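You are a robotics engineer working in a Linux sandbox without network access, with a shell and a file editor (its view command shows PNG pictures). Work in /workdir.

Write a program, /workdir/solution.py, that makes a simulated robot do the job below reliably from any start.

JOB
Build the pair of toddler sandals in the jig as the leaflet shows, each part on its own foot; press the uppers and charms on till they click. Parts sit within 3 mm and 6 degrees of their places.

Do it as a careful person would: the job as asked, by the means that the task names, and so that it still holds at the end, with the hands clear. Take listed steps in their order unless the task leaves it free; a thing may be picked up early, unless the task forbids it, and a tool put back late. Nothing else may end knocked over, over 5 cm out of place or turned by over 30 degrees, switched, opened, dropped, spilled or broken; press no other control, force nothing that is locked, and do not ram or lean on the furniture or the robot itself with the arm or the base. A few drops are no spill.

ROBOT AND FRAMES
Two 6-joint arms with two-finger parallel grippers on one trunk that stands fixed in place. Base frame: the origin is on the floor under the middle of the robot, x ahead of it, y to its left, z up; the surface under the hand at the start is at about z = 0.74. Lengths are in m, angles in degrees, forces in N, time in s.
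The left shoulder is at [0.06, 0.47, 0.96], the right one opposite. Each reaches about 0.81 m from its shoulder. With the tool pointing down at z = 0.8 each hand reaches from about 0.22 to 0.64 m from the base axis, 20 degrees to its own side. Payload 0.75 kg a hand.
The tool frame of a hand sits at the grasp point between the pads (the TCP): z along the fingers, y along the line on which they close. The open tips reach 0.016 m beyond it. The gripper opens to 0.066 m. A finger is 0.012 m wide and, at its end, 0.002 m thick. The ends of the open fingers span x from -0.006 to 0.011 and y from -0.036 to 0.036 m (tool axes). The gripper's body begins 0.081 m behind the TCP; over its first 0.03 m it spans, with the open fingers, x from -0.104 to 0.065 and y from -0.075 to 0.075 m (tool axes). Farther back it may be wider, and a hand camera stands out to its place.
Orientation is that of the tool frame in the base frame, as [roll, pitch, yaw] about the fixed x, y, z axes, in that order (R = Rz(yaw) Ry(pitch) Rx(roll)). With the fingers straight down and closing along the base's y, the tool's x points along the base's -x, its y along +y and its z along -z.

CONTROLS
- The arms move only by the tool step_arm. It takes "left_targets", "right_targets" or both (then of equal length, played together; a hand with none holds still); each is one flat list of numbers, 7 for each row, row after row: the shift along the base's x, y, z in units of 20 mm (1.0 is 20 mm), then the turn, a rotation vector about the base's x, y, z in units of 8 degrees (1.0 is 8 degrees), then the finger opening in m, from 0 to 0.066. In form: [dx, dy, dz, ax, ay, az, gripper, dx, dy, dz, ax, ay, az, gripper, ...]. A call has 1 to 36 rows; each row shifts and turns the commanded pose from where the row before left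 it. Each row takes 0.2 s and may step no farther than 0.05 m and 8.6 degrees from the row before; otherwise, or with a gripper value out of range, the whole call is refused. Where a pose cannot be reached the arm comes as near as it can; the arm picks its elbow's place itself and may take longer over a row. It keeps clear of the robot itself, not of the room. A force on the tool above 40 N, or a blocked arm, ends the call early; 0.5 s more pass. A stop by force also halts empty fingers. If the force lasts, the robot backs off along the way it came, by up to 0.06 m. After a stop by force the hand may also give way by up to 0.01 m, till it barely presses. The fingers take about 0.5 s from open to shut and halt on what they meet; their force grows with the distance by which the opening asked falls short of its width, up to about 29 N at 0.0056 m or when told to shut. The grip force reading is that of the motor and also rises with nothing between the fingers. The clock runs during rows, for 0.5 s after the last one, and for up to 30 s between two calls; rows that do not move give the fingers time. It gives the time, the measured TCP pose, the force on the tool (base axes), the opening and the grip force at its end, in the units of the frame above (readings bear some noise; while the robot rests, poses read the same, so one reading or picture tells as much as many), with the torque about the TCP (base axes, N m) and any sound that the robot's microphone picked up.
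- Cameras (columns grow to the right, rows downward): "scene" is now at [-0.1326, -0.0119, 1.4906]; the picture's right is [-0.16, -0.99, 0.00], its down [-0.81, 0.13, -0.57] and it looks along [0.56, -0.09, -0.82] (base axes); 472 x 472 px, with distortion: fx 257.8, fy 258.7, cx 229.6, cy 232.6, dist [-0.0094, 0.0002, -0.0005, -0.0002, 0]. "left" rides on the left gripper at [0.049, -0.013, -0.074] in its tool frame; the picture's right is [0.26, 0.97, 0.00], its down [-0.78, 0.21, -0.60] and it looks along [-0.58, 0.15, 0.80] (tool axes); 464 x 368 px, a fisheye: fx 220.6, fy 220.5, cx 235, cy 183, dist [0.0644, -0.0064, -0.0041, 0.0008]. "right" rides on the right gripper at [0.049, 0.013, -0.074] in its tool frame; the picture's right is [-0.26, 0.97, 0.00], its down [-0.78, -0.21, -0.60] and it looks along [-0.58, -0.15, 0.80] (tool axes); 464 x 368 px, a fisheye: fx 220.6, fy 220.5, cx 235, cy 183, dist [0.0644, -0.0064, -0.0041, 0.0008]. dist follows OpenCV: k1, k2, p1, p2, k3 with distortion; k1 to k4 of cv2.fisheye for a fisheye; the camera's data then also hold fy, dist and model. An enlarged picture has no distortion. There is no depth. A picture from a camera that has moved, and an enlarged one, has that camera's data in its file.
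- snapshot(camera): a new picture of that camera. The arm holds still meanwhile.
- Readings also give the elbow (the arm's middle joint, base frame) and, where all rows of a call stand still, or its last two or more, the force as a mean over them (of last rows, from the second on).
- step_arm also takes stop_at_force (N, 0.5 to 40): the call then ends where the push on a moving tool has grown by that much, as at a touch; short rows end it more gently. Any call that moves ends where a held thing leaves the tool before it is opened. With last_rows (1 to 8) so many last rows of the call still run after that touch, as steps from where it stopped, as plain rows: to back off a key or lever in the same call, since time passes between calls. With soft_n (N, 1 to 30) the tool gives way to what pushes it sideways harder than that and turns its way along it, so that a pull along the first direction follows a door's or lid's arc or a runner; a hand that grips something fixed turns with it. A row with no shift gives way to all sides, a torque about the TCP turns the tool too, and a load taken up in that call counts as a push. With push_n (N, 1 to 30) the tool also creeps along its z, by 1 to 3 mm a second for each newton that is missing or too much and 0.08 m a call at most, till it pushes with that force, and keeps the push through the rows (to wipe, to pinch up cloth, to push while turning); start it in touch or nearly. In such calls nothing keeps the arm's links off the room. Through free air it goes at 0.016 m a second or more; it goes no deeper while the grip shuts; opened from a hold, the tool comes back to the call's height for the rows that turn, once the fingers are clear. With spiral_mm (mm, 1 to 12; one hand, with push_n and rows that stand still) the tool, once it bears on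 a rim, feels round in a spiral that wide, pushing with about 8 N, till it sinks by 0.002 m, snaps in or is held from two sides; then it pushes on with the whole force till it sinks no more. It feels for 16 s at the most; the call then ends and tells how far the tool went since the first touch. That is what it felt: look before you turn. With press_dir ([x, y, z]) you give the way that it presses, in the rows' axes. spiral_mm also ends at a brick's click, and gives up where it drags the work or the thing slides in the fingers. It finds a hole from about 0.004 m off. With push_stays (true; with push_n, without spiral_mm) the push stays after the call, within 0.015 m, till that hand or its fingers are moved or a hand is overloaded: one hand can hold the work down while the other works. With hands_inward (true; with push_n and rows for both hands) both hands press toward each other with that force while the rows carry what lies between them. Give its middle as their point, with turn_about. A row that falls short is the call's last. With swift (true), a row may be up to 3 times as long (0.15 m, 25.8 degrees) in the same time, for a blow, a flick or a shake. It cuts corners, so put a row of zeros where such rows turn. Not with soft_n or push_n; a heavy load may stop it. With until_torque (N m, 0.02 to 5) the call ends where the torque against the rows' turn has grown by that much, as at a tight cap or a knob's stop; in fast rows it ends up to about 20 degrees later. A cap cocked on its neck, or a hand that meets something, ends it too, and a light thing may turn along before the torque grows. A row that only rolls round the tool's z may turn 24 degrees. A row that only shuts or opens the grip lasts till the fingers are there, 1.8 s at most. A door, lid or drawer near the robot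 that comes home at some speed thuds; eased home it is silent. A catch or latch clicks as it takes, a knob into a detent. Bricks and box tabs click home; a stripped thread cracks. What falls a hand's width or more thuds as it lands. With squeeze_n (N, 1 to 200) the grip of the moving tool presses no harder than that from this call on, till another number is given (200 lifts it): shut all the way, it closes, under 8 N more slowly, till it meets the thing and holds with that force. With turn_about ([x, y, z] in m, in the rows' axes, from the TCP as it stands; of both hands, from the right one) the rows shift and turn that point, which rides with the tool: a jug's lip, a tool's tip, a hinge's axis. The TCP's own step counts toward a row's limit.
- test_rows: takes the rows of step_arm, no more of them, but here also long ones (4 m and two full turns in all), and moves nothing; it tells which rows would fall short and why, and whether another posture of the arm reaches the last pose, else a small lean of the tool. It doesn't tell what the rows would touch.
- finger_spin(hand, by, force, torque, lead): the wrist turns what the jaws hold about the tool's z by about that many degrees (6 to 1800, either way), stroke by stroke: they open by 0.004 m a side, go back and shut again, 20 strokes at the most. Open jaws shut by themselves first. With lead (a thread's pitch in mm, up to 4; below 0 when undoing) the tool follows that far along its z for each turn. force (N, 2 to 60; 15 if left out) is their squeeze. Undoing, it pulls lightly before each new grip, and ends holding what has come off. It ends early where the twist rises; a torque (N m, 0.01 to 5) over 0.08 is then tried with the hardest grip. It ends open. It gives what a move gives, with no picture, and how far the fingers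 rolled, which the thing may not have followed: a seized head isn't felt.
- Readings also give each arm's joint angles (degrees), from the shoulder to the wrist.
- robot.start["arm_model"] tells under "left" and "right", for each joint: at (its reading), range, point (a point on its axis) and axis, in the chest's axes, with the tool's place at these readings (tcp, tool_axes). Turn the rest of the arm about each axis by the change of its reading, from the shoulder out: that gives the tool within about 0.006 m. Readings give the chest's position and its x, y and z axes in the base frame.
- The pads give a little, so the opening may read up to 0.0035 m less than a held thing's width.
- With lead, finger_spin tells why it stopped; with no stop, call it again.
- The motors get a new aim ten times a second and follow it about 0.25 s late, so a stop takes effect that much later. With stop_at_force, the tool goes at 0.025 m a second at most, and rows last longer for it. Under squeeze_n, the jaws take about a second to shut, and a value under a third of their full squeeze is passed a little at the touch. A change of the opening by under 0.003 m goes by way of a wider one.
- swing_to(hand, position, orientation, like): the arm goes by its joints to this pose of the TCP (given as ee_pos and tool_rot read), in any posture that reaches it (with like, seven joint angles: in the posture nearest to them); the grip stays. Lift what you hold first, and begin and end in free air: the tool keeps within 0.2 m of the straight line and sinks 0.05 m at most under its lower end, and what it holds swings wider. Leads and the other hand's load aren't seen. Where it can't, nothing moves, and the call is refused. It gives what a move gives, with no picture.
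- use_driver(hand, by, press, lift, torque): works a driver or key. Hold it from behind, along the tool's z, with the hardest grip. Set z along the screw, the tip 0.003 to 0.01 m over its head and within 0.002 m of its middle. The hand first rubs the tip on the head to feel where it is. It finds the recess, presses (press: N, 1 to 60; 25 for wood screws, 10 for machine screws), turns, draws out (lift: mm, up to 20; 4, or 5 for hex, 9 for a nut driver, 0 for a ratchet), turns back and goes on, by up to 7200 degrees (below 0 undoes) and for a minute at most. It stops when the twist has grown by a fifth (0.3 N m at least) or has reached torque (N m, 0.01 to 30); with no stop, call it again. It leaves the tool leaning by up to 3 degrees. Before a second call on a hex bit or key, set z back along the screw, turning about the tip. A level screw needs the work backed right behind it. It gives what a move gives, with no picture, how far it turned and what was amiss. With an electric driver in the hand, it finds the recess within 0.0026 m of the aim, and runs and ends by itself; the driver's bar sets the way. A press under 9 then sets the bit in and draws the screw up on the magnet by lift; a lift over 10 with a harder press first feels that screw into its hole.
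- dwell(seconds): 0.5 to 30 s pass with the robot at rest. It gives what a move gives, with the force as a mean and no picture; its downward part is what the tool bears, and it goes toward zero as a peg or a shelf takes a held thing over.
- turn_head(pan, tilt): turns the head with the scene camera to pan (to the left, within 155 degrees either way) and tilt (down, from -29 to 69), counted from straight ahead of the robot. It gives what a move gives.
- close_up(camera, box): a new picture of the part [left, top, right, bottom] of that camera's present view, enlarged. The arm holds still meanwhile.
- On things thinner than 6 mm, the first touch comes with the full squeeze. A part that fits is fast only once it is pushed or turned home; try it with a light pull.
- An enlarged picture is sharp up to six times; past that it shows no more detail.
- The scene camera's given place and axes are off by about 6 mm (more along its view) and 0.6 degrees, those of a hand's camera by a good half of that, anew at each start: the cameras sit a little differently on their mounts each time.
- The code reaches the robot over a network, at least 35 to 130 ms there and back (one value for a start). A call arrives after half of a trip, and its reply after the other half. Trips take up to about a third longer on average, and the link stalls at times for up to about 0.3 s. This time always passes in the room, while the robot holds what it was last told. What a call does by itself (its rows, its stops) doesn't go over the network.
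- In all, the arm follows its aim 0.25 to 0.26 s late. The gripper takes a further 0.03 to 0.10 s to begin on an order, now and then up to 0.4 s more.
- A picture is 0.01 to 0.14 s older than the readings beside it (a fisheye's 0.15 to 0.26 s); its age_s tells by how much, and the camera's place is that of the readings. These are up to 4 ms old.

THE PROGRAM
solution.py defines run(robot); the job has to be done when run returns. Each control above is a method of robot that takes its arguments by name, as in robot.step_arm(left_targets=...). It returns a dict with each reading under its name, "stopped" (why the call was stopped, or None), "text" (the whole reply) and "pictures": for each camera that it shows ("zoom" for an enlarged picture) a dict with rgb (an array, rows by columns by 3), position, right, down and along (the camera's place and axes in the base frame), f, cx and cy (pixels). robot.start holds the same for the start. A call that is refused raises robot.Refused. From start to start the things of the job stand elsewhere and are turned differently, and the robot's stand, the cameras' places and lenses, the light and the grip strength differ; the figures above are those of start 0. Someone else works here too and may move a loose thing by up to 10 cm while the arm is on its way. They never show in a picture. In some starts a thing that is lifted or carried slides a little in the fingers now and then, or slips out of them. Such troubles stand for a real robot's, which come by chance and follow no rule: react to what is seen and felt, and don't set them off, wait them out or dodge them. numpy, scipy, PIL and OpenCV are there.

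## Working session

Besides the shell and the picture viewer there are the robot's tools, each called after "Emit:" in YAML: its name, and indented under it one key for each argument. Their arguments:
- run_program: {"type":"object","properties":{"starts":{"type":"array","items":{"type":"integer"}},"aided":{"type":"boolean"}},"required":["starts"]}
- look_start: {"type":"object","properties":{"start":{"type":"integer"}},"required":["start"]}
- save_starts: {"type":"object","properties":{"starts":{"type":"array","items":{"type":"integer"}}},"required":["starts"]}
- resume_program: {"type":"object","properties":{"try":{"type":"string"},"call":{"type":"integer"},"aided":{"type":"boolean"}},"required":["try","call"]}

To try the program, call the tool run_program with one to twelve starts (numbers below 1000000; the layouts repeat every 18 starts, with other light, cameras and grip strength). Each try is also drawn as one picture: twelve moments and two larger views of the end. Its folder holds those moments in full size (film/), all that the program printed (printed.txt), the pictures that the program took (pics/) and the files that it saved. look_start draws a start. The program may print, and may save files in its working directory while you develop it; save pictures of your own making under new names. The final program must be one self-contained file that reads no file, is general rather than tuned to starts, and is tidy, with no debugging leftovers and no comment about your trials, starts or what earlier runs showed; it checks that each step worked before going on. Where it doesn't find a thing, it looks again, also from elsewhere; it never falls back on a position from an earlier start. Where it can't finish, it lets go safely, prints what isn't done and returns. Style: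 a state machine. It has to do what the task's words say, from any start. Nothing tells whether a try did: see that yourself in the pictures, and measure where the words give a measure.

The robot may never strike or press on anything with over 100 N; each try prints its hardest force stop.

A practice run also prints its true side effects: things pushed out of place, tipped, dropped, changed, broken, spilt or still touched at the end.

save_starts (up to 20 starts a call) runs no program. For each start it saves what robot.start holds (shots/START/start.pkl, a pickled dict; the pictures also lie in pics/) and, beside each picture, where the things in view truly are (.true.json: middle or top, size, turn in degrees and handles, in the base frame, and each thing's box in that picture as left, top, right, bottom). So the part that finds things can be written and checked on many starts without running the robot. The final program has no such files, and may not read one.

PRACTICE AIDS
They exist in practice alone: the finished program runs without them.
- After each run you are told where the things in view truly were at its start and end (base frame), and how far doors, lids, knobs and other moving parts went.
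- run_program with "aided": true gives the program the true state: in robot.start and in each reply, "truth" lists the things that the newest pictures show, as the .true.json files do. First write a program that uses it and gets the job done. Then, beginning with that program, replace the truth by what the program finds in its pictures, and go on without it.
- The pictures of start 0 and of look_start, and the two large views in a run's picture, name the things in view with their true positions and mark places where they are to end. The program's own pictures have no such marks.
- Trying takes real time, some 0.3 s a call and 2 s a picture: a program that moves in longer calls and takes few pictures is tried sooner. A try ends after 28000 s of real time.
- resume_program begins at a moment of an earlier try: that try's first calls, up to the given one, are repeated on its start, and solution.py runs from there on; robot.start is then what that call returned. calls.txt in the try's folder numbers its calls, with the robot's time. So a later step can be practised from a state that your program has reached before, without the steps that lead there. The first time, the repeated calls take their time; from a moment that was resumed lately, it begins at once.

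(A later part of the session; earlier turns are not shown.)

```bash
cd /workdir; cat src/10_geometry.py src/20_mesh.py src/30_shapes.py; cat src/params.json
```

```text
import re
import time
from functools import lru_cache
from itertools import product

import cv2
import numpy as np
from scipy.interpolate import CubicSpline, PchipInterpolator
from scipy.linalg import block_diag
from scipy.optimize import linear_sum_assignment
from scipy.spatial import Delaunay
from scipy.spatial.transform import Rotation

# ---------------------------------------------------------------- poses

MM = 0.001
UP = np.array([0.0, 0.0, 1.0])


def turn(axis, degrees):
    """Rotation matrix about the x, y or z axis."""
    c, s = np.cos(np.radians(degrees)), np.sin(np.radians(degrees))
    i, j = {'x': (1, 2), 'y': (2, 0), 'z': (0, 1)}[axis]
    R = np.eye(3)
    R[i, i], R[i, j], R[j, i], R[j, j] = c, -s, s, c
    return R


def pose(position=(0, 0, 0), R=None):
    T = np.eye(4)
    T[:3, 3] = position
    if R is not None:
        T[:3, :3] = R
    return T


def flat(x, y, z, yaw):
    return pose((x, y, z), turn('z', yaw))


def inverse(T):
    return pose(-T[:3, :3].T @ T[:3, 3], T[:3, :3].T)


def apply(T, points):
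    return points @ T[:3, :3].T + T[:3, 3]


def shifted(T, by):
    return pose(T[:3, 3] + by, T[:3, :3])


def above(T, height):
    return shifted(T, UP * height)


def twist(d):
    """Pose from a shift (m) and a rotation vector (rad)."""
    return pose(d[:3], cv2.Rodrigues(np.array(d[3:], float))[0])


def untwist(T):
    return np.r_[T[:3, 3], Rotation.from_matrix(T[:3, :3]).as_rotvec()]


def blend(A, B, share):
    step = Rotation.from_matrix(A[:3, :3].T @ B[:3, :3]).as_rotvec()
    return pose(A[:3, 3] + share * (B[:3, 3] - A[:3, 3]), A[:3, :3] @ cv2.Rodrigues(share * step)[0])


def gap(A, B):
    """Distance (m) and angle (degrees) between two poses."""
    d = untwist(inverse(A) @ B)
    return np.linalg.norm(d[:3]), np.degrees(np.linalg.norm(d[3:]))


def yaw_of(T):
    return np.degrees(np.arctan2(T[1, 0] - T[0, 1], T[0, 0] + T[1, 1]))


def tilt_of(T):
    return np.degrees(np.arccos(np.clip(T[2, 2], -1, 1)))


def wrap(angle, period=360.0):
    return (angle + period / 2) % period - period / 2


def spread(xy, z, tilt, yaw):
    """Uncertainty of a pose along its own axes, given in mm and degrees."""
    return np.r_[np.array([xy, xy, z]) * MM, np.radians([tilt, tilt, yaw])]


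def depth_inside(polygon, xy):
    """How far points lie inside a convex polygon; below zero outside."""
    sides = np.roll(polygon, -1, 0) - polygon
    inward = sides[:, ::-1] * (-1, 1) / np.linalg.norm(sides, axis=1, keepdims=True)
    inward *= np.sign(inward[0] @ (polygon.mean(0) - polygon[0]))
    return (xy @ inward.T - (polygon * inward).sum(1)).min(-1)


# ---------------------------------------------------------------- meshes

COLOURS = ('any', 'black', 'grey', 'white', 'brown', 'teal', 'cyan', 'navy', 'orange', 'yellow', 'purple',
           'pink', 'green', 'red', 'wood')
COLOUR = {name: i for i, name in enumerate(COLOURS)}


def ring(xy, z):
    return np.c_[xy, np.broadcast_to(z, len(xy))]


def oval(centre, a, b=None, n=16):
    t = np.linspace(0, 2 * np.pi, n, endpoint=False)
    return np.asarray(centre) + np.c_[a * np.cos(t), (b or a) * np.sin(t)]


def normals(loop):
    """Outward normals of a loop that runs counter-clockwise."""
    t = np.roll(loop, -1, 0) - np.roll(loop, 1, 0)
    return t[:, ::-1] * (1, -1) / np.linalg.norm(t, axis=1, keepdims=True)


def subdivide(loop, n):
    step = (np.roll(loop, -1, 0) - loop)[:, None] * (np.arange(n) / n)[:, None]
    return (loop[:, None] + step).reshape(-1, loop.shape[1])


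class Mesh:
    """Coloured triangles, built in mm. Each edge keeps the far corners of its two faces (-1: always drawn)."""

    def __init__(self):
        self.vertices, self.faces, self.colours, self.edges = [], [], [], []

    def _add(self, points):
        first = sum(len(v) for v in self.vertices)
        self.vertices.append(np.asarray(points, float))
        return first + np.arange(len(points))

    def skin(self, rings, colours, closed=True):
        """A surface through rings of points, with one colour for each band."""
        rings = np.asarray(rings, float)
        index = self._add(rings.reshape(-1, 3)).reshape(rings.shape[:2])
        if closed:
            index = np.c_[index, index[:, 0]]
        bands, n = index.shape[0] - 1, index.shape[1] - 1
        colours = [colours] * bands if isinstance(colours, str) else colours
        for i in range(bands + 1):
            drawn = i in (0, bands) or colours[i] != colours[i - 1]
            for j in range(n):
                far = (-1, -1) if drawn else (index[i - 1, j], index[i + 1, j + 1])
                self.edges.append((index[i, j], index[i, j + 1], *far))
        for i in range(bands):
            for j in range(n):
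                a, b, c, d = index[i, j], index[i, j + 1], index[i + 1, j + 1], index[i + 1, j]
                self.faces += [(a, b, c), (a, c, d)]
                self.colours += [COLOUR[colours[i]]] * 2
                self.edges.append((a, c, b, d))
                self.edges.append((a, d, c, index[i, (j - 1) % n]) if closed or j else (a, d, -1, -1))
            if not closed:
                self.edges.append((index[i, n], index[i + 1, n], -1, -1))

    def sheet(self, loop, place, colour, drawn=False):
        """A filled polygon, put at a height or mapped onto a surface by a function."""
        index = self._add(place(loop) if callable(place) else ring(loop, place))
        contour = loop.astype(np.float32)
        for triangle in Delaunay(loop, qhull_options='QJ').simplices:
            if cv2.pointPolygonTest(contour, tuple(loop[triangle].mean(0)), True) > 1e-3:
                self.faces.append(tuple(index[triangle]))
                self.colours.append(COLOUR[colour])
        if drawn:
            self.edges += [(a, b, -1, -1) for a, b in zip(index, np.roll(index, -1))]

    def prism(self, loop, low, high, colour, side=None):
        self.skin([ring(loop, low), ring(loop, high)], side or colour)
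        self.sheet(loop, high, colour)

    def post(self, centre, profile, colour, n=10):
        """A round post with a profile of (radius, height) pairs."""
        self.skin([ring(oval(centre, r, n=n), z) for r, z in profile], colour)
        self.sheet(oval(centre, profile[-1][0], n=n), profile[-1][1], colour)

    def letter(self, foot, layout, place, colour, ground):
        """Prints L or R so that it reads rightly once the mesh of a right foot is mirrored."""
        x, y, height, width, slant = layout
        stretch = np.array([(width if foot == 'L' else -width, 0), (slant, height)])
        for k, name in enumerate(['glyph L'] if foot == 'L' else ['glyph R', 'glyph R eye']):
            points = subdivide(S[name].reshape(-1, 2) / 20, 2 if foot == 'R' else 3) @ stretch + (x, y)
            self.sheet(points, lambda xy: place(xy, 0.06 * (k + 1)), ground if k else colour, drawn=True)

    def finish(self, foot='L', origin=(0, 0, 0)):
        self.vertices = (np.concatenate(self.vertices) - origin) * MM * ((1, 1, 1) if foot == 'L' else (-1, 1, 1))
        self.faces, self.colours, self.edges = np.array(self.faces), np.array(self.colours), np.array(self.edges)
        self.low, self.high = self.vertices.min(0), self.vertices.max(0)
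        self.middle = (self.low + self.high) / 2
        self.radius = np.linalg.norm(self.vertices - self.middle, axis=1).max()
        return self

    @lru_cache(maxsize=None)
    def cloud(self, spacing):
        """Points spread over the surface, and their colours."""
        corners = self.vertices[self.faces]
        area = np.linalg.norm(np.cross(corners[:, 1] - corners[:, 0], corners[:, 2] - corners[:, 0]), axis=1) / 2
        chance = np.random.default_rng(0)
        face = chance.choice(len(area), int(6 * area.sum() / spacing ** 2), p=area / area.sum())
        points = np.einsum('nk,nkj->nj', chance.dirichlet((1, 1, 1), len(face)), corners[face])
        _, first = np.unique(np.round(points / spacing) @ (1, 1e3, 1e6), return_index=True)
        return points[first], self.colours[face[first]]


# ---------------------------------------------------------------- the parts' shapes
# All in mm for the left foot, in the axes of its sole: x to the right, y to the toe. The right foot is its mirror.

#PARAMS
THICK = 8.0


def sole_outline(n=96):
    points = np.reshape(S['outline'], (-1, 2))
    spline = CubicSpline(np.arange(len(points) + 1), np.r_[points, points[:1]], bc_type='periodic')
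    return spline(np.linspace(0, len(points), n, endpoint=False))


def pegs():
    return np.reshape(S['pegs'], (3, 2, 2))


def level(z):
    return lambda xy, lift: ring(xy, z + lift)


def sole_mesh(kind, foot):
    mesh = Mesh()
    colour = {'outsole': 'brown', 'midsole': 'white', 'footbed': 'teal'}[kind]
    mesh.prism(sole_outline(), 0, THICK, colour, 'any' if kind == 'midsole' else None)
    mesh.letter(foot, S['sole letter ' + foot], level(THICK), 'black' if kind == 'midsole' else 'white', colour)
    peg, shoulder, tip, hole = S['peg']
    for centre in pegs().reshape(-1, 2):
        if kind == 'outsole':
            mesh.post(centre, [(peg, THICK), (peg, shoulder), (0.5, tip)], colour, n=8)
        else:
            mesh.sheet(oval(centre, hole, n=12), THICK + 0.05, 'any', drawn=True)
    if kind == 'midsole':
        for x, y, a, b in (S['ball hole'], S['heel hole']):
            mesh.sheet(oval((x, y), a, b, 32), THICK + 0.05, 'any', drawn=True)
    return mesh.finish(foot)


def cushion_mesh(kind):
    mesh = Mesh()
    colour = 'yellow' if kind == 'ball cushion' else 'purple'
    profile = [(0.7, 0), (0, 0.7), (0, THICK - 0.7), (0.7, THICK + 0.1)]
    mesh.skin([ring(oval((0, 0), *(S[kind] - inset), n=40), z) for inset, z in profile], colour)
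    mesh.sheet(oval((0, 0), *(S[kind] - 0.7), n=40), THICK + 0.1, colour)
    return mesh.finish()


def charm_outline(kind):
    """A charm as it is worn. The radii of a lobed one run from the middle of a lobe to the notch beside it."""
    _, lobes, first_lobe = CHARMS[kind]
    if kind == 'heart':
        t = np.linspace(2 * np.pi, 0, 48, endpoint=False)
        wide, tall, lift = S[kind]
        rise = 13 * np.cos(t) - 5 * np.cos(2 * t) - 2 * np.cos(3 * t) - np.cos(4 * t)
        return np.c_[wide * 16 * np.sin(t) ** 3, tall * rise + lift]
    period = np.r_[S[kind], S[kind][-2:0:-1]]
    angles = np.radians(first_lobe) + np.linspace(0, 2 * np.pi, len(period) * lobes, endpoint=False)
    return np.tile(period, lobes)[:, None] * np.c_[np.cos(angles), np.sin(angles)]


def charm_mesh(kind):
    mesh = Mesh()
    mesh.prism(charm_outline(kind), 0, THICK, CHARMS[kind][0])
    return mesh.finish()


CHARMS = {'clover': ('green', 4, 45), 'star': ('yellow', 5, 90), 'flower': ('pink', 6, 0), 'heart': ('red', 1, -90)}


def add_sockets(mesh, row, colour):
    radius, height = S['socket']
    for centre in pegs()[row]:
        mesh.post(centre, [(radius, 0), (radius, height)], colour, n=12)


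def arched_mesh(kind, foot):
    """A toe cap or strap: arches across the sole, lined and trimmed in cyan, with a stud on top."""
    colour, row = ('navy', 0) if kind == 'toe cap' else ('orange', 1)
    stations = np.reshape(S[kind], (-1, 4))
    ys = stations[:, 0]
    section = PchipInterpolator(ys, stations[:, 1:])
    power, wall, trim, front_trim = S[kind + ' shell']
    t = np.linspace(0, np.pi, 21)
    t = t - 0.35 * np.sin(2 * t)
    across, up = np.sign(np.cos(t)) * np.abs(np.cos(t)) ** (2 / power), np.abs(np.sin(t)) ** (2 / power)

    def arch(y, inset=0.0):
        left, right, height = section(y)
        half = (right - left) / 2 - inset
        return np.c_[(left + right) / 2 + half * across, np.full(len(t), y), max(height - inset, 0.1) * up]

    def on_top(xy, lift):
        left, right, height = section(xy[:, 1]).T
        u = np.abs(2 * xy[:, 0] - left - right) / (right - left)
        return ring(xy, height * (1 - u ** power) ** (1 / power) + lift)

    inner = np.r_[ys[0], ys[0] + trim, (ys[:-1] + ys[1:]) / 2, ys[1:-1], ys[-1] - front_trim, ys[-1]]
    inner = np.sort(inner)
    mesh = Mesh()
    outside = ['cyan'] + [colour] * (len(inner) - 3) + ['cyan']
    mesh.skin([arch(ys[0], wall)] + [arch(y) for y in inner] + [arch(y, wall) for y in ys[::-1]],
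              ['cyan'] + outside + ['cyan'] * len(ys), closed=False)
    add_sockets(mesh, row, colour)
    x, y, seat = S[kind + ' stud']
    disc, stud, shoulder, tip = S['stud']
    mesh.post((x, y), [(disc, seat - 4), (disc, seat)], colour, n=16)  #DISC
    mesh.post((x, y), [(stud, seat), (stud, seat + shoulder), (stud / 2, seat + tip)], colour)  #STUD
    for layout in S[kind + ' letters ' + foot].reshape(2, -1):
        mesh.letter(foot, layout, on_top, 'white', colour)
    return mesh.finish(foot, (x, y, 0))


def heel_cup_mesh(foot):
    """An upright wall round the heel."""
    table = np.reshape(S['heel cup'], (-1, 3))
    path = CubicSpline(np.arange(len(table)), table)(np.linspace(0, len(table) - 1, 2 * len(table) - 1))
    tangent = np.gradient(path[:, :2], axis=0)
    out = tangent[:, ::-1] * (1, -1) / np.linalg.norm(tangent, axis=1, keepdims=True)
    wall, trim, lean = S['heel cup shell']
    xy, top = path[:, :2], path[:, 2]
    high = xy + out * (lean * top / 40)[:, None]
    rings = [ring(xy, 0), ring(high, top - trim), ring(high, top), ring(high - wall * out, top), ring(xy - wall * out, 0)]
    mesh = Mesh()
    mesh.skin(rings, ['navy', 'cyan', 'cyan', 'cyan'], closed=False)
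    add_sockets(mesh, 2, 'navy')
    back = np.abs(xy[:, 0]) < 19

    def on_back(xz, lift):
        return np.c_[xz[:, 0], np.interp(xz[:, 0], xy[back, 0], xy[back, 1]) - lean * xz[:, 1] / 40 - 0.2 - lift, xz[:, 1]]

    mesh.letter(foot, S['heel cup letter ' + foot], on_back, 'white', 'navy')
    return mesh.finish(foot, (*pegs()[2].mean(0), 0))


def jig_mesh():
    """The jig's plate with its printed outlines."""
    mesh = Mesh()
    half_x, half_y, thick, foot_x, foot_y, line = S['jig']
    plate = np.array([(-half_x, -half_y), (half_x, -half_y), (half_x, half_y), (-half_x, half_y)])
    mesh.prism(plate, -thick, 0, 'grey')
    outline = sole_outline()
    width = S['jig line'][0]
    for foot, side in (('L', 1), ('R', -1)):
        bands = [(outline + d * normals(outline) + (-foot_x, foot_y)) * (side, 1) for d in (line - width, line + width)]
        mesh.skin([ring(band, 0.05) for band in bands], 'white')
    for centre in S['jig pins'].reshape(-1, 2):
        mesh.post(centre, S['jig pin'].reshape(-1, 2), 'any', n=8)
    left, right = S['jig letters'].reshape(2, -1)
    mesh.letter('L', left, level(0), 'white', 'grey')
    mesh.letter('R', right, lambda xy, lift: ring(xy * (-1, 1), lift), 'white', 'grey')
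    return mesh.finish(origin=(0, 0, -thick))


@lru_cache(maxsize=None)
def mesh_for(kind, foot):
    return jig_mesh() if kind == 'jig' else part_mesh(kind, foot)


def part_mesh(kind, foot):
    if kind in ('outsole', 'midsole', 'footbed'):
        return sole_mesh(kind, foot)
    if kind in ('toe cap', 'strap'):
        return arched_mesh(kind, foot)
    if kind == 'heel cup':
        return heel_cup_mesh(foot)
    return charm_mesh(kind) if kind in CHARMS else cushion_mesh(kind)


def finger_sections(opening):
    """Cross-sections of both fingers in the tool's axes, from the tip back."""
    z, back, front, inner, outer = np.reshape(S['finger'], (-1, 5)).T
    corners = np.array([(back, inner, z), (front, inner, z), (front, outer, z), (back, outer, z)]).transpose(2, 0, 1)
    return [(corners + (0, opening / MM / 2, 0)) * (1, side, 1) for side in (1, -1)]


def fingers_mesh(opening):
    mesh = Mesh()
    for sections in finger_sections(opening):
        mesh.skin(np.r_[[np.tile(sections[0].mean(0), (4, 1)) + 0.01 * (sections[0] - sections[0].mean(0))], sections], 'black')
    return mesh.finish()
{"outline": [-2.879, -79.934, 7.807, -78.964, 15.178, -75.285, 21.128, -69.018, 24.603, -60.855, 24.225, -52.542, 22.764, -44.672, 22.065, -36.732, 21.587, -28.781, 21.501, -20.847, 21.85, -13.139, 23.583, -5.484, 26.002, 2.019, 28.571, 9.639, 30.721, 17.57, 31.461, 25.795, 31.391, 33.886, 31.257, 41.81, 30.969, 49.821, 30.709, 57.933, 29.021, 66.141, 24.846, 73.37, 18.036, 77.99, 10.18, 79.669, 2.177, 79.638, -5.495, 78.232, -12.707, 75.105, -18.994, 70.617, -23.942, 64.933, -27.217, 58.14, -28.707, 50.55, -29.596, 42.673, -30.72, 34.801, -31.205, 26.94, -31.086, 19.058, -30.418, 11.117, -29.366, 3.255, -28.261, -4.644, -27.168, -12.587, -26.51, -20.628, -25.946, -28.646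, -25.501, -36.668, -25.072, -44.673, -24.817, -52.657, -24.217, -60.417, -21.584, -67.785, -16.377, -73.875, -11.764, -76.901], "pegs": [-23.457, 46.651, 25.143, 46.766, -24.031, 5.759, 21.644, 5.761, -19.095, -50.136, 18.182, -50.381], "peg": [2.222, 28.048, 30.818, 2.628], "ball hole": [0.048, 28.743, 14.555, 15.567], "heel hole": [0.14, -52.123, 11.591, 13.58], "ball cushion": [13.7, 14.7], "heel cushion": [10.8, 12.8], "star": [11.32, 10.966, 10.062, 8.806, 7.556, 6.568, 6.207], "flower": [11.0, 10.895, 10.587, 10.098, 9.46, 8.717, 7.92], "clover": [10.99, 10.893, 10.65, 10.242, 9.628, 8.827, 7.117], "heart": [0.655, 0.65, 0.0], "socket": [5.376, 8.303], "stud": [7.5, 2.0, 3.5, 5.0], "toe cap": [38.493, -30.586, 30.967, 28.498, 50.024, -28.952, 30.379, 28.17, 60.357, -26.655, 29.834, 25.72, 68.638, -19.931, 27.033, 21.161, 74.603, -13.339, 22.867, 13.649, 79.725, 0.51, 11.119, 1.207], "toe cap shell": [2.88, 2.71, 1.292, 0.49], "toe cap stud": [0.8, 50.75, 30.0], "strap": [-7.809000000000001, -27.665, 22.856, 39.913, 7.601999999999999, -29.599, 27.453, 38.665, 18.948, -30.897, 30.785, 36.742], "strap shell": [2.909, 2.337, 1.366, 1.426], "strap stud": [0.0, 5.76, 40.0], "heel cup": [-27.184, -40.923, 26.212, -26.058, -44.939, 28.837, -26.007, -52.986, 32.89, -25.349, -61.181, 36.602, -22.372, -68.839, 38.194, -16.688, -74.953, 39.456, -9.218, -79.193, 40.393, -0.799, -80.146, 40.623, 7.588, -78.947, 40.346, 14.819, -74.822, 39.642, 20.399, -68.586, 38.27, 23.501, -60.673, 36.619, 23.15, -52.646, 32.921, 21.522, -44.821, 29.002, 20.202, -34.932, 22.566, 20.554, -28.286, 16.814], "heel cup shell": [3.034, 1.059, -2.184], "jig": [109.798, 109.496, 9.782, 56.506, 5.205, 0.379], "jig line": [0.815], "jig pins": [-44.1, 88.7, -91.1, 49.2, -20.7, 49.2, -86.9, -34.8, -29.1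, -34.8, -50.9, -78.8, 56.5, 88.7, 20.7, 49.2, 91.1, 49.2, 29.1, -34.8, 86.9, -34.8, 61.5, -78.8], "jig pin": [3.5, 0.0, 3.5, 5.0, 1.2, 9.0], "jig letters": [-28.262, -93.785, 23.992, 24.925, -0.177, -29.516, -93.992, 24.173, 24.32, -0.131], "sole letter L": [-1.399, -21.736, 18.059, 18.764, -0.123], "sole letter R": [-2.49, -21.971, 17.198, 17.625, 0.007], "toe cap letters L": [-16.069, 50.823, 12.349, 9.925, 0.98, 17.967, 50.958, 12.352, 10.07, 0.426], "toe cap letters R": [-16.607, 50.781, 10.697, 8.486, 0.926, 17.644, 50.693, 10.643, 8.329, -0.011], "strap letters L": [-17.521, 5.603999999999999, 12.356, 9.122, -0.802, 15.957, 5.603, 12.351, 11.346, 2.521], "strap letters R": [-17.727, 5.4799999999999995, 10.873, 8.091, -0.157, 15.302, 5.651, 10.624, 9.231, 1.42], "heel cup letter L": [-2.871, 19.133, 19.633, 17.587, 0.079], "heel cup letter R": [-1.773, 18.802, 17.56, 20.32, 0.116], "finger": [16.516, -1.875, 7.832, -0.004, 2.166, -22.446, -16.341, 15.438, 4.078, 19.705, -36.338, -21.478, 18.319, 5.515, 25.053, -41.444, -23.346, 23.207, 6.034, 25.375, -45.703, -24.885, 26.517, 6.479, 25.836, -50.321, -26.697, 26.894, 6.984, 26.31, -54.283, -26.414, 25.095, 7.404, 26.753, -57.017, -24.014, 22.183, 7.97, 27.057, -58.503, -19.394, 18.408, 7.85, 26.938, -80.4, -19.279, 18.523, 7.85, 26.938], "glyph L": [-7.289, -10.16, 7.187, -10.175, 7.178, -6.668, -3.169, -6.639, -3.005, 10.037, -7.147, 10.016], "glyph R": [-9.259, -10.038, -4.875, -10.02, -4.94, -2.414, -0.236, -2.496, 4.363, -10.063, 9.253, -10.029, 3.906, -1.719, 6.88, 0.151, 8.128, 3.986, 7.021, 7.62, 4.412, 9.535, 0.814, 10.068, -9.292, 10.029], "glyph R eye": [-4.959, 0.922, 0.609, 0.97, 2.937, 1.633, 3.832, 3.806, 2.992, 5.956, 0.392, 6.624, -4.966, 6.671]}
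```

```bash
cd /workdir; cat src/40_vision.py src/50_kinematics.py
```

```text
# ---------------------------------------------------------------- pictures and colours

WOOD = np.array([200.0, 165.0, 112.0])
# hue and its tolerance, then the ranges of saturation and of brightness, in a picture balanced on the table's wood
LOOKS = np.array([
    (0, 999, -1, 2, -1, 9),              # any
    (0, 999, -1, 2, -1, 0.24),           # black
    (0, 999, -1, 0.4, 0.1, 0.55),        # grey
    (0, 999, -1, 0.27, 0.5, 9),          # white
    (28, 8, 0.6, 2, 0.1, 0.78),          # brown
    (181, 14, 0.35, 2, 0.12, 9),         # teal
    (192, 14, 0.35, 2, 0.12, 9),         # cyan
    (232, 20, 0.35, 2, 0.08, 9),         # navy
    (19, 9, 0.55, 2, 0.25, 9),           # orange
    (50, 9, 0.45, 2, 0.15, 9),           # yellow
    (274, 20, 0.22, 2, 0.08, 9),         # purple
    (340, 20, 0.17, 0.68, 0.15, 9),      # pink
    (125, 35, 0.22, 2, 0.1, 9),          # green
    (358, 11, 0.5, 2, 0.12, 9),          # red
    (36, 9, 0.27, 0.6, 0.35, 9),         # wood
], np.float32)


def likeness(hsv, colour):
    """How well pixels match a colour, from 0 to 1. The colour may be an array that fits the pixels' shape."""
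    hue, tolerance, s_low, s_high, v_low, v_high = np.moveaxis(LOOKS[colour], -1, 0)
    h, s, v = hsv[..., 0], hsv[..., 1], hsv[..., 2]
    return (np.clip(0.5 + (tolerance - np.abs(wrap(h - hue))) / (0.7 * np.minimum(tolerance, 20)), 0, 1)
            * np.clip(0.5 + np.minimum(s - s_low, s_high - s) / 0.12, 0, 1)
            * np.clip(0.5 + np.minimum(v - v_low, v_high - v) / 0.1, 0, 1))


def wood_gain(rgb):
    """Gains that give the table's wood its standard colour, or None where too little wood is in view."""
    pixels = rgb[::3, ::3].reshape(-1, 1, 3).astype(np.float32)
    h, s, v = cv2.cvtColor(pixels, cv2.COLOR_RGB2HSV)[:, 0].T
    woody = (h > 12) & (h < 62) & (s > 0.2) & (s < 0.66) & (v > 60)
    if woody.mean() < 0.06:
        return None
    return WOOD / np.median(pixels[woody & (v >= np.median(v[woody])), 0], axis=0)


class Picture:
    """One picture; `mount` is the camera's pose in the frame that carries it."""

    def __init__(self, data, gain=None):
        self.raw = data['rgb']
        self.size = np.array(self.raw.shape[1::-1])
        self.focal = np.array([data['f'], data.get('fy', data['f'])], float)
        self.centre = np.array([data['cx'], data['cy']], float)
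        self.dist = data.get('dist')
        self.fisheye = data.get('model') == 'fisheye'
        axes = np.array([data['right'], data['down'], data['along']], float).T
        self.stated = pose(data['position'], Rotation.from_matrix(axes).as_matrix())
        self.mount = self.stated
        self.gain = wood_gain(self.raw) if gain is None else gain
        if self.gain is None:
            self.gain = np.ones(3)
        self.rgb = (self.raw * (self.gain / 255)).astype(np.float32)
        self._maps = {}

    def colour_map(self, colour):
        if colour not in self._maps:
            self._maps[colour] = likeness(cv2.cvtColor(self.rgb, cv2.COLOR_RGB2HSV), colour)
        return self._maps[colour]

    def ground(self, eye, pixels, height):
        """Where the rays of some pixels meet a level plane."""
        camera = eye @ self.mount
        rays = self.rays(np.asarray(pixels, float)) @ camera[:3, :3].T
        return camera[:3, 3] + rays * (height - camera[2, 3]) / np.minimum(rays[..., 2:], -1e-3)

    def where(self, eye, points):
        return self.project(apply(inverse(eye @ self.mount), np.asarray(points, float)))

    def sharpness(self, eye, point):
        """Pixels to the metre at a point."""
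        return self.focal[0] / np.linalg.norm((eye @ self.mount)[:3, 3] - point)

    def colour_maps(self, colours, pad):
        return np.array([np.pad(cv2.GaussianBlur(self.colour_map(c), (0, 0), 1.0), pad) for c in colours])

    def _bent(self, angle):
        """Distance from the picture's centre, in focal lengths, of a ray at this angle to the axis."""
        if self.fisheye:
            return angle * np.polyval([*self.dist[::-1], 1], angle ** 2)
        r = np.tan(np.minimum(angle, 1.4))
        return r if self.dist is None else r * np.polyval([self.dist[1], self.dist[0], 1], np.minimum(r, 2) ** 2)

    def project(self, points):
        """Pixels of points given in the camera's axes."""
        r = np.maximum(np.hypot(points[..., 0], points[..., 1]), 1e-12)
        scale = self._bent(np.minimum(np.arctan2(r, points[..., 2]), 1.5)) / r
        return self.centre + self.focal * points[..., :2] * scale[..., None]

    def rays(self, pixels):
        xy = (pixels - self.centre) / self.focal
        r = np.maximum(np.hypot(xy[..., 0], xy[..., 1]), 1e-12)
        table = np.linspace(0, 1.4, 2000)
        angle = np.interp(r, self._bent(table), table)
        return np.concatenate([xy * (np.sin(angle) / r)[..., None], np.cos(angle)[..., None]], -1)

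    def shows(self, pixels, margin=3):
        inside = ((pixels > margin) & (pixels < self.size - 1 - margin)).all(-1)
        return inside & (np.linalg.norm(pixels - self.centre, axis=-1) < 1.12 * self.focal[0]) if self.fisheye else inside

    def sample(self, pixels):
        pixels = pixels.astype(np.float32)
        return cv2.remap(self.rgb, pixels[..., 0], pixels[..., 1], cv2.INTER_LINEAR, borderMode=cv2.BORDER_REPLICATE)


# ---------------------------------------------------------------- fitting meshes to pictures

class Body:
    """A mesh at a pose, in the room or (carried) in the frame that carries the camera.

    `doubt` tells how far a fit may move it; None holds it fixed. A mute body only hides others."""

    def __init__(self, mesh, T, doubt=None, carried=False, mute=False):
        self.mesh, self.T, self.prior, self.doubt, self.carried, self.mute = mesh, T, T, doubt, carried, mute
        self.seen, self.support, self.askew = 0, 0.0, False

    def middle(self):
        return apply(self.T, self.mesh.middle)

    def in_camera(self, picture, eye):
        return inverse(picture.mount) @ (self.T if self.carried else inverse(eye) @ self.T)


def cast(rays, bodies, poses):
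    """Distance, colour and body index of the first thing that each ray meets."""
    depth = np.full(len(rays), np.inf)
    colour, owner = np.zeros(len(rays), int), np.full(len(rays), -1)
    for k, (body, T) in enumerate(zip(bodies, poses)):
        mesh = body.mesh
        middle = apply(T, mesh.middle)
        near = np.flatnonzero(middle @ middle - (rays @ middle) ** 2 < mesh.radius ** 2)
        if not len(near):
            continue
        a, b, c = apply(T, mesh.vertices)[mesh.faces].transpose(1, 0, 2)
        sides = np.array([np.cross(a, b), np.cross(b, c), np.cross(c, a)])
        volume = np.einsum('ij,ij->i', sides[0], c)
        sides = (sides * np.sign(volume)[:, None]).transpose(0, 2, 1).astype(np.float32)
        for chunk in np.array_split(near, 1 + len(near) * len(volume) // 400000):
            d = rays[chunk].astype(np.float32)
            u, v, w = d @ sides[0], d @ sides[1], d @ sides[2]
            i, j = np.nonzero(np.minimum(np.minimum(u, v), w) > 0)
            t = np.abs(volume[j]) / (u[i, j] + v[i, j] + w[i, j])
            order = np.argsort(-t)
            i, j, t = chunk[i[order]], j[order], t[order]
            nearer = t < depth[i]
            depth[i[nearer]], colour[i[nearer]], owner[i[nearer]] = t[nearer], mesh.colours[j[nearer]], k
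    return depth, colour, owner


class Edges:
    """Points on the bodies' visible colour edges in one picture."""

    def __init__(self, picture, eye, bodies, spacing=4.0):
        poses = [body.in_camera(picture, eye) for body in bodies]
        found = [self._candidates(picture, k, body.mesh, T, spacing)
                 for k, (body, T) in enumerate(zip(bodies, poses)) if not body.mute]
        owner, ends, share, local, point, pixel, normal = (np.concatenate(column) for column in zip(*found))
        rays = picture.rays(np.concatenate([pixel + k * normal for k in (0, -0.3, 0.3, -2, 2)]))
        depth, colour, hit = (a.reshape(5, -1) for a in cast(rays, bodies, poses))
        keep = (depth[0] > np.linalg.norm(point, axis=1) - 0.4 * MM) & (colour[1] != colour[2])
        keep &= ~np.array([body.mute for body in bodies] + [False])[hit[1:3]].any(0)
        colour[1:3] *= colour[1:3] == colour[3:]  # the colour of a thin band is blurred away
        keep &= ((hit[1:3] == owner) & (colour[1:3] > 0)).any(0)
        rank = np.where((hit == owner) & (colour > 0), LOOKS[colour, 4], -9)
        swap = rank[2] > rank[1]
        self.picture, self.owner, self.local = picture, owner[keep], local[keep]
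        self.ends, self.share = ends[keep], share[keep]
        self.normal = np.where(swap[:, None], -normal, normal)[keep]
        self.inside, self.outside = np.where(swap, colour[2], colour[1])[keep], np.where(swap, colour[1], colour[2])[keep]
        # glare, blur and errors in size swell each colour of a body by a common amount
        patches, self.patch = np.unique(self.owner * len(COLOURS) + self.inside, return_inverse=True)
        self.swell = np.zeros(len(patches))
        self.per_mm = picture.focal[0] * MM / np.linalg.norm(point[keep], axis=1)
        self.swell_firmness = 1 / (0.4 ** 2 + (0.15 * np.bincount(self.patch, self.per_mm) / np.bincount(self.patch)) ** 2)

    @staticmethod
    def _candidates(picture, k, mesh, T, spacing):
        v = apply(T, mesh.vertices)
        a, b, c, d = mesh.edges.T
        plane = np.cross(v[a], v[b])
        drawn = (c < 0) | (np.einsum('ij,ij->i', plane, v[c]) * np.einsum('ij,ij->i', plane, v[d]) > 0)
        ends = mesh.edges[drawn & (v[a, 2] > 0.005) & (v[b, 2] > 0.005), :2]
        length = np.linalg.norm(picture.project(v[ends[:, 0]]) - picture.project(v[ends[:, 1]]), axis=1)
        run = np.r_[0, np.cumsum(np.minimum(length, 600))]
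        at = np.arange(spacing / 2, run[-1], spacing)
        which = np.searchsorted(run, at) - 1
        ends, share = ends[which], ((at - run[which]) / np.diff(run)[which])[:, None]
        local = mesh.vertices[ends[:, 0]] * (1 - share) + mesh.vertices[ends[:, 1]] * share
        point = apply(T, local)
        pixel = picture.project(point)
        along = picture.project(point + 0.01 * (v[ends[:, 1]] - v[ends[:, 0]])) - pixel
        normal = along[:, ::-1] * (1, -1) / np.maximum(np.linalg.norm(along, axis=1, keepdims=True), 1e-12)
        keep = picture.shows(pixel)
        return [column[keep] for column in (np.full(len(at), k), ends, share, local, point, pixel, normal)]

    def locate(self, eye, bodies):
        self.poses = np.array([body.in_camera(self.picture, eye) for body in bodies])[self.owner]
        self.point = np.einsum('nij,nj->ni', self.poses[:, :3, :3], self.local) + self.poses[:, :3, 3]
        self.pixel = self.picture.project(self.point)

    def search(self, reach):
        """Looks across each edge for the step between its two colours."""
        gap = 4
        offsets = np.arange(-reach - gap / 2, reach + gap / 2 + 0.1, 0.5)
        line = self.pixel[:, None] + offsets[:, None] * self.normal[:, None]
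        side = (self.normal[:, ::-1] * (1, -1))[:, None]
        rgb = sum(self.picture.sample(line + k * side) for k in (-0.8, 0, 0.8)) / 3
        hsv = cv2.cvtColor(rgb, cv2.COLOR_RGB2HSV)
        slope = np.linalg.norm(rgb[:, 2:] - rgb[:, :-2], axis=2)
        before, here, after = (slope[:, gap - 1 + k:len(offsets) - gap - 1 + k] for k in (-1, 0, 1))
        inner, outer = likeness(hsv, self.inside[:, None]), likeness(hsv, self.outside[:, None])
        n = here.shape[1]
        inner_here = np.maximum(inner[:, :n], inner[:, 2:n + 2])
        inner_there = np.minimum(inner[:, -n:], inner[:, -n - 2:-2])
        outer_there = np.maximum(outer[:, -n:], outer[:, -n - 2:-2])
        match = inner_here * (1 - 0.85 * inner_there) * (0.4 + 0.6 * outer_there)
        strength = np.minimum(here / 0.05, 1) * match * (here >= before) * (here > after)
        offsets = offsets[gap:-gap]
        best = (strength * np.sqrt(here) * np.exp(-(offsets / reach) ** 2)).argmax(1)
        before, here, after, self.weight = (a[np.arange(len(best)), best] for a in (before, here, after, strength))
        fine = 0.25 * (after - before) / np.maximum(2 * here - before - after, 1e-9)
        self.found = self.pixel + (offsets[best] + np.clip(fine, -0.25, 0.25))[:, None] * self.normal

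    def slide(self, span, step=2):
        """The shift in the picture that puts most edges on their colours, and the share that it puts there."""
        pad = span + 8
        maps = self.picture.colour_maps(np.unique(self.inside), pad)
        layer = np.searchsorted(np.unique(self.inside), self.inside)[:, None]
        shifts = np.mgrid[-span:span + 1:step, -span:span + 1:step].reshape(2, -1).T
        score = 0
        for sign in (1, -1):
            x, y = np.round(self.pixel - sign * 2.5 * self.normal + pad).astype(int).T
            score = score + sign * maps[layer, y[:, None] + shifts[:, 1], x[:, None] + shifts[:, 0]].mean(0)
        best = (score * (1 - 0.15 * (shifts ** 2).sum(1) / max(span, 1) ** 2)).argmax()
        return shifts[best], score[best]

    def misses(self):
        return np.einsum('ij,ij->i', self.found - self.pixel, self.normal)

    def in_place(self):
        return (self.weight > 0.15) & (np.abs(self.misses() - self.swell[self.patch]) < np.maximum(1.2, 0.3 * self.per_mm))

    def slopes(self):
        """Change of each edge's position in the picture with the point's place in the camera's axes."""
        moved = self.picture.project(self.point[:, None] + 1e-5 * np.eye(3))
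        return np.einsum('nkj,nj->nk', moved - self.pixel[:, None], self.normal) / 1e-5


def fit(pictures, eye, doubt, bodies, reaches=(10, 6, 4, 2.5), spacing=4.0):
    """Moves the camera's carrier (`eye`) and the bodies till their edges lie on those in the pictures.

    Returns the eye's pose and its covariance. Each body is told how many edge points it has in view
    (`seen`) and which share of them was found in place (`support`)."""
    prior = eye
    variances = [np.eye(6) * 1e-14 if d is None else np.diag(d ** 2) if d.ndim == 1 else d
                 for d in [doubt] + [b.doubt for b in bodies]]
    doubts = np.sqrt(np.concatenate([np.diag(v) for v in variances]))
    firmness = block_diag(*[np.linalg.inv(v) for v in variances])
    in_room = np.array([not body.carried for body in bodies])
    for reach in reaches:
        sets = [Edges(picture, eye, bodies, spacing) for picture in pictures]
        sets = [edges for edges in sets if len(edges.owner)]
        for edges in sets:
            edges.locate(eye, bodies)
            edges.search(reach)
        for scale in (reach / 2, reach / 4, reach / 6):
            offset = np.concatenate([untwist(inverse(prior) @ eye)] + [untwist(inverse(b.prior) @ b.T) for b in bodies])
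            normal, pull = firmness.copy(), -firmness @ offset
            for edges in sets:
                miss, slope = edges.misses(), edges.slopes()
                rows = np.zeros((len(miss), len(bodies) + 1, 6))
                g = slope @ edges.picture.mount[:3, :3].T
                rows[:, 0] = -np.c_[g, np.cross(apply(edges.picture.mount, edges.point), g)] * in_room[edges.owner, None]
                g = np.einsum('ni,nij->nj', slope, edges.poses[:, :3, :3])
                rows[np.arange(len(miss)), edges.owner + 1] = np.c_[g, np.cross(edges.local, g)]
                rows = rows.reshape(len(miss), -1)
                patches = np.eye(len(edges.swell))[edges.patch]
                for _ in range(2):
                    weight = edges.weight / (1 + ((miss - edges.swell[edges.patch]) / scale) ** 2) / max(1.0, scale) ** 2
                    total = weight @ patches + edges.swell_firmness
                    edges.swell = (weight * miss) @ patches / total
                shared = patches.T @ (rows * weight[:, None])
                normal += rows.T @ (rows * weight[:, None]) - shared.T @ (shared / total[:, None])
                pull += rows.T @ (miss * weight) - shared.T @ edges.swell
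            covariance = np.linalg.inv(normal * np.outer(doubts, doubts)) * np.outer(doubts, doubts)
            steps = (covariance @ pull).reshape(-1, 6)
            eye = eye @ twist(steps[0])
            for body, step in zip(bodies, steps[1:]):
                body.T = body.T @ twist(step)
            for edges in sets:
                edges.locate(eye, bodies)
    for k, body in enumerate(bodies):
        good = [edges.in_place()[edges.owner == k] for edges in sets]
        good = np.concatenate(good + [np.zeros(0, bool)])
        body.seen, body.support = len(good), good.mean() if len(good) else 0.0
    return eye, covariance[:6, :6]


def aim(picture, eye, bodies, span):
    """Turns the eye so that the bodies in the room fall roughly where the picture shows them."""
    edges = Edges(picture, eye, bodies, spacing=6.0)
    if len(edges.owner) < 8:
        return eye
    edges.locate(eye, bodies)
    shift, _ = edges.slide(span)
    middle = np.median(edges.pixel, axis=0)
    was, now = picture.rays(np.array([middle, middle + shift]))
    return eye @ picture.mount @ twist(np.r_[0, 0, 0, np.cross(now, was)]) @ inverse(picture.mount)


# ---------------------------------------------------------------- kinematics
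# Joint angles are in degrees: waist, shoulder, elbow, forearm roll, wrist pitch, wrist roll.

SIDES = {'left': 1, 'right': -1}
UPPER_ARM, FOREARM, HAND, CRANK = 0.30594, 0.300, 0.1998, 11.31
SHOULDER = np.array([0.06, 0.47, 0.96])


def tool_at(side, q):
    waist = turn('z', -side * q[0])
    forearm = waist @ turn('y', q[1] + q[2])
    R = forearm @ turn('z', -side * q[3]) @ turn('y', q[4]) @ turn('z', -side * q[5])
    upper_arm = waist @ turn('y', q[1] + CRANK)
    return pose(SHOULDER * (1, side, 1) + UPPER_ARM * upper_arm[:, 2] + FOREARM * forearm[:, 2] + HAND * R[:, 2], R)


def joints_at(side, T):
    """Joint angles for one tool pose or an array of them; not a number where a pose is out of reach."""
    R = T[..., :3, :3]
    x, y, z = np.moveaxis(T[..., :3, 3] - HAND * R[..., 2] - SHOULDER * (1, side, 1), -1, 0)
    cosine = (x * x + y * y + z * z - UPPER_ARM ** 2 - FOREARM ** 2) / (2 * UPPER_ARM * FOREARM)
    bend = np.arccos(np.where(np.abs(cosine) <= 1, cosine, np.nan))
    waist = np.arctan2(y, x)
    lean = np.arctan2(np.hypot(x, y), z) - np.arctan2(FOREARM * np.sin(bend), UPPER_ARM + FOREARM * np.cos(bend))
    cw, sw, cp, sp = (f(a)[..., None] for a in (waist, lean + bend) for f in (np.cos, np.sin))
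    ahead, across = cw * R[..., 0, :] + sw * R[..., 1, :], cw * R[..., 1, :] - sw * R[..., 0, :]
    under, along = cp * ahead - sp * R[..., 2, :], sp * ahead + cp * R[..., 2, :]
    q = [-side * waist, lean, bend, -side * np.arctan2(across[..., 2], under[..., 2]),
         np.arccos(np.clip(along[..., 2], -1, 1)), -side * np.arctan2(along[..., 1], -along[..., 0])]
    return np.degrees(np.stack(q, -1)) + (0, -CRANK, CRANK, 0, 0, 0)


def levers(q):
    """The pull of gravity on each joint, about 1 at its greatest."""
    s1, s2, s3, s4 = np.sin(np.radians([q[1] + CRANK, q[1] + q[2], q[3], q[4]]))
    c2, c3, c4 = np.cos(np.radians([q[1] + q[2], q[3], q[4]]))
    elbow = 0.88 * s2 + 0.12 * (s2 * c4 + c2 * s4 * c3)
    return np.array([0, 0.62 * s1 + 0.38 * elbow, elbow, -s2 * s4 * s3, s2 * c4 * c3 + c2 * s4, 0])


def jacobian(side, q):
    """Shift (m) and turn (rad) of the tool, in the base's axes, for a degree of each joint."""
    T = tool_at(side, q)
    columns = []
    for step in np.eye(6) * 0.01:
        moved = tool_at(side, q + step)
        columns.append(np.r_[moved[:3, 3] - T[:3, 3], untwist(moved @ inverse(T))[3:]] / 0.01)
    return np.array(columns).T
```

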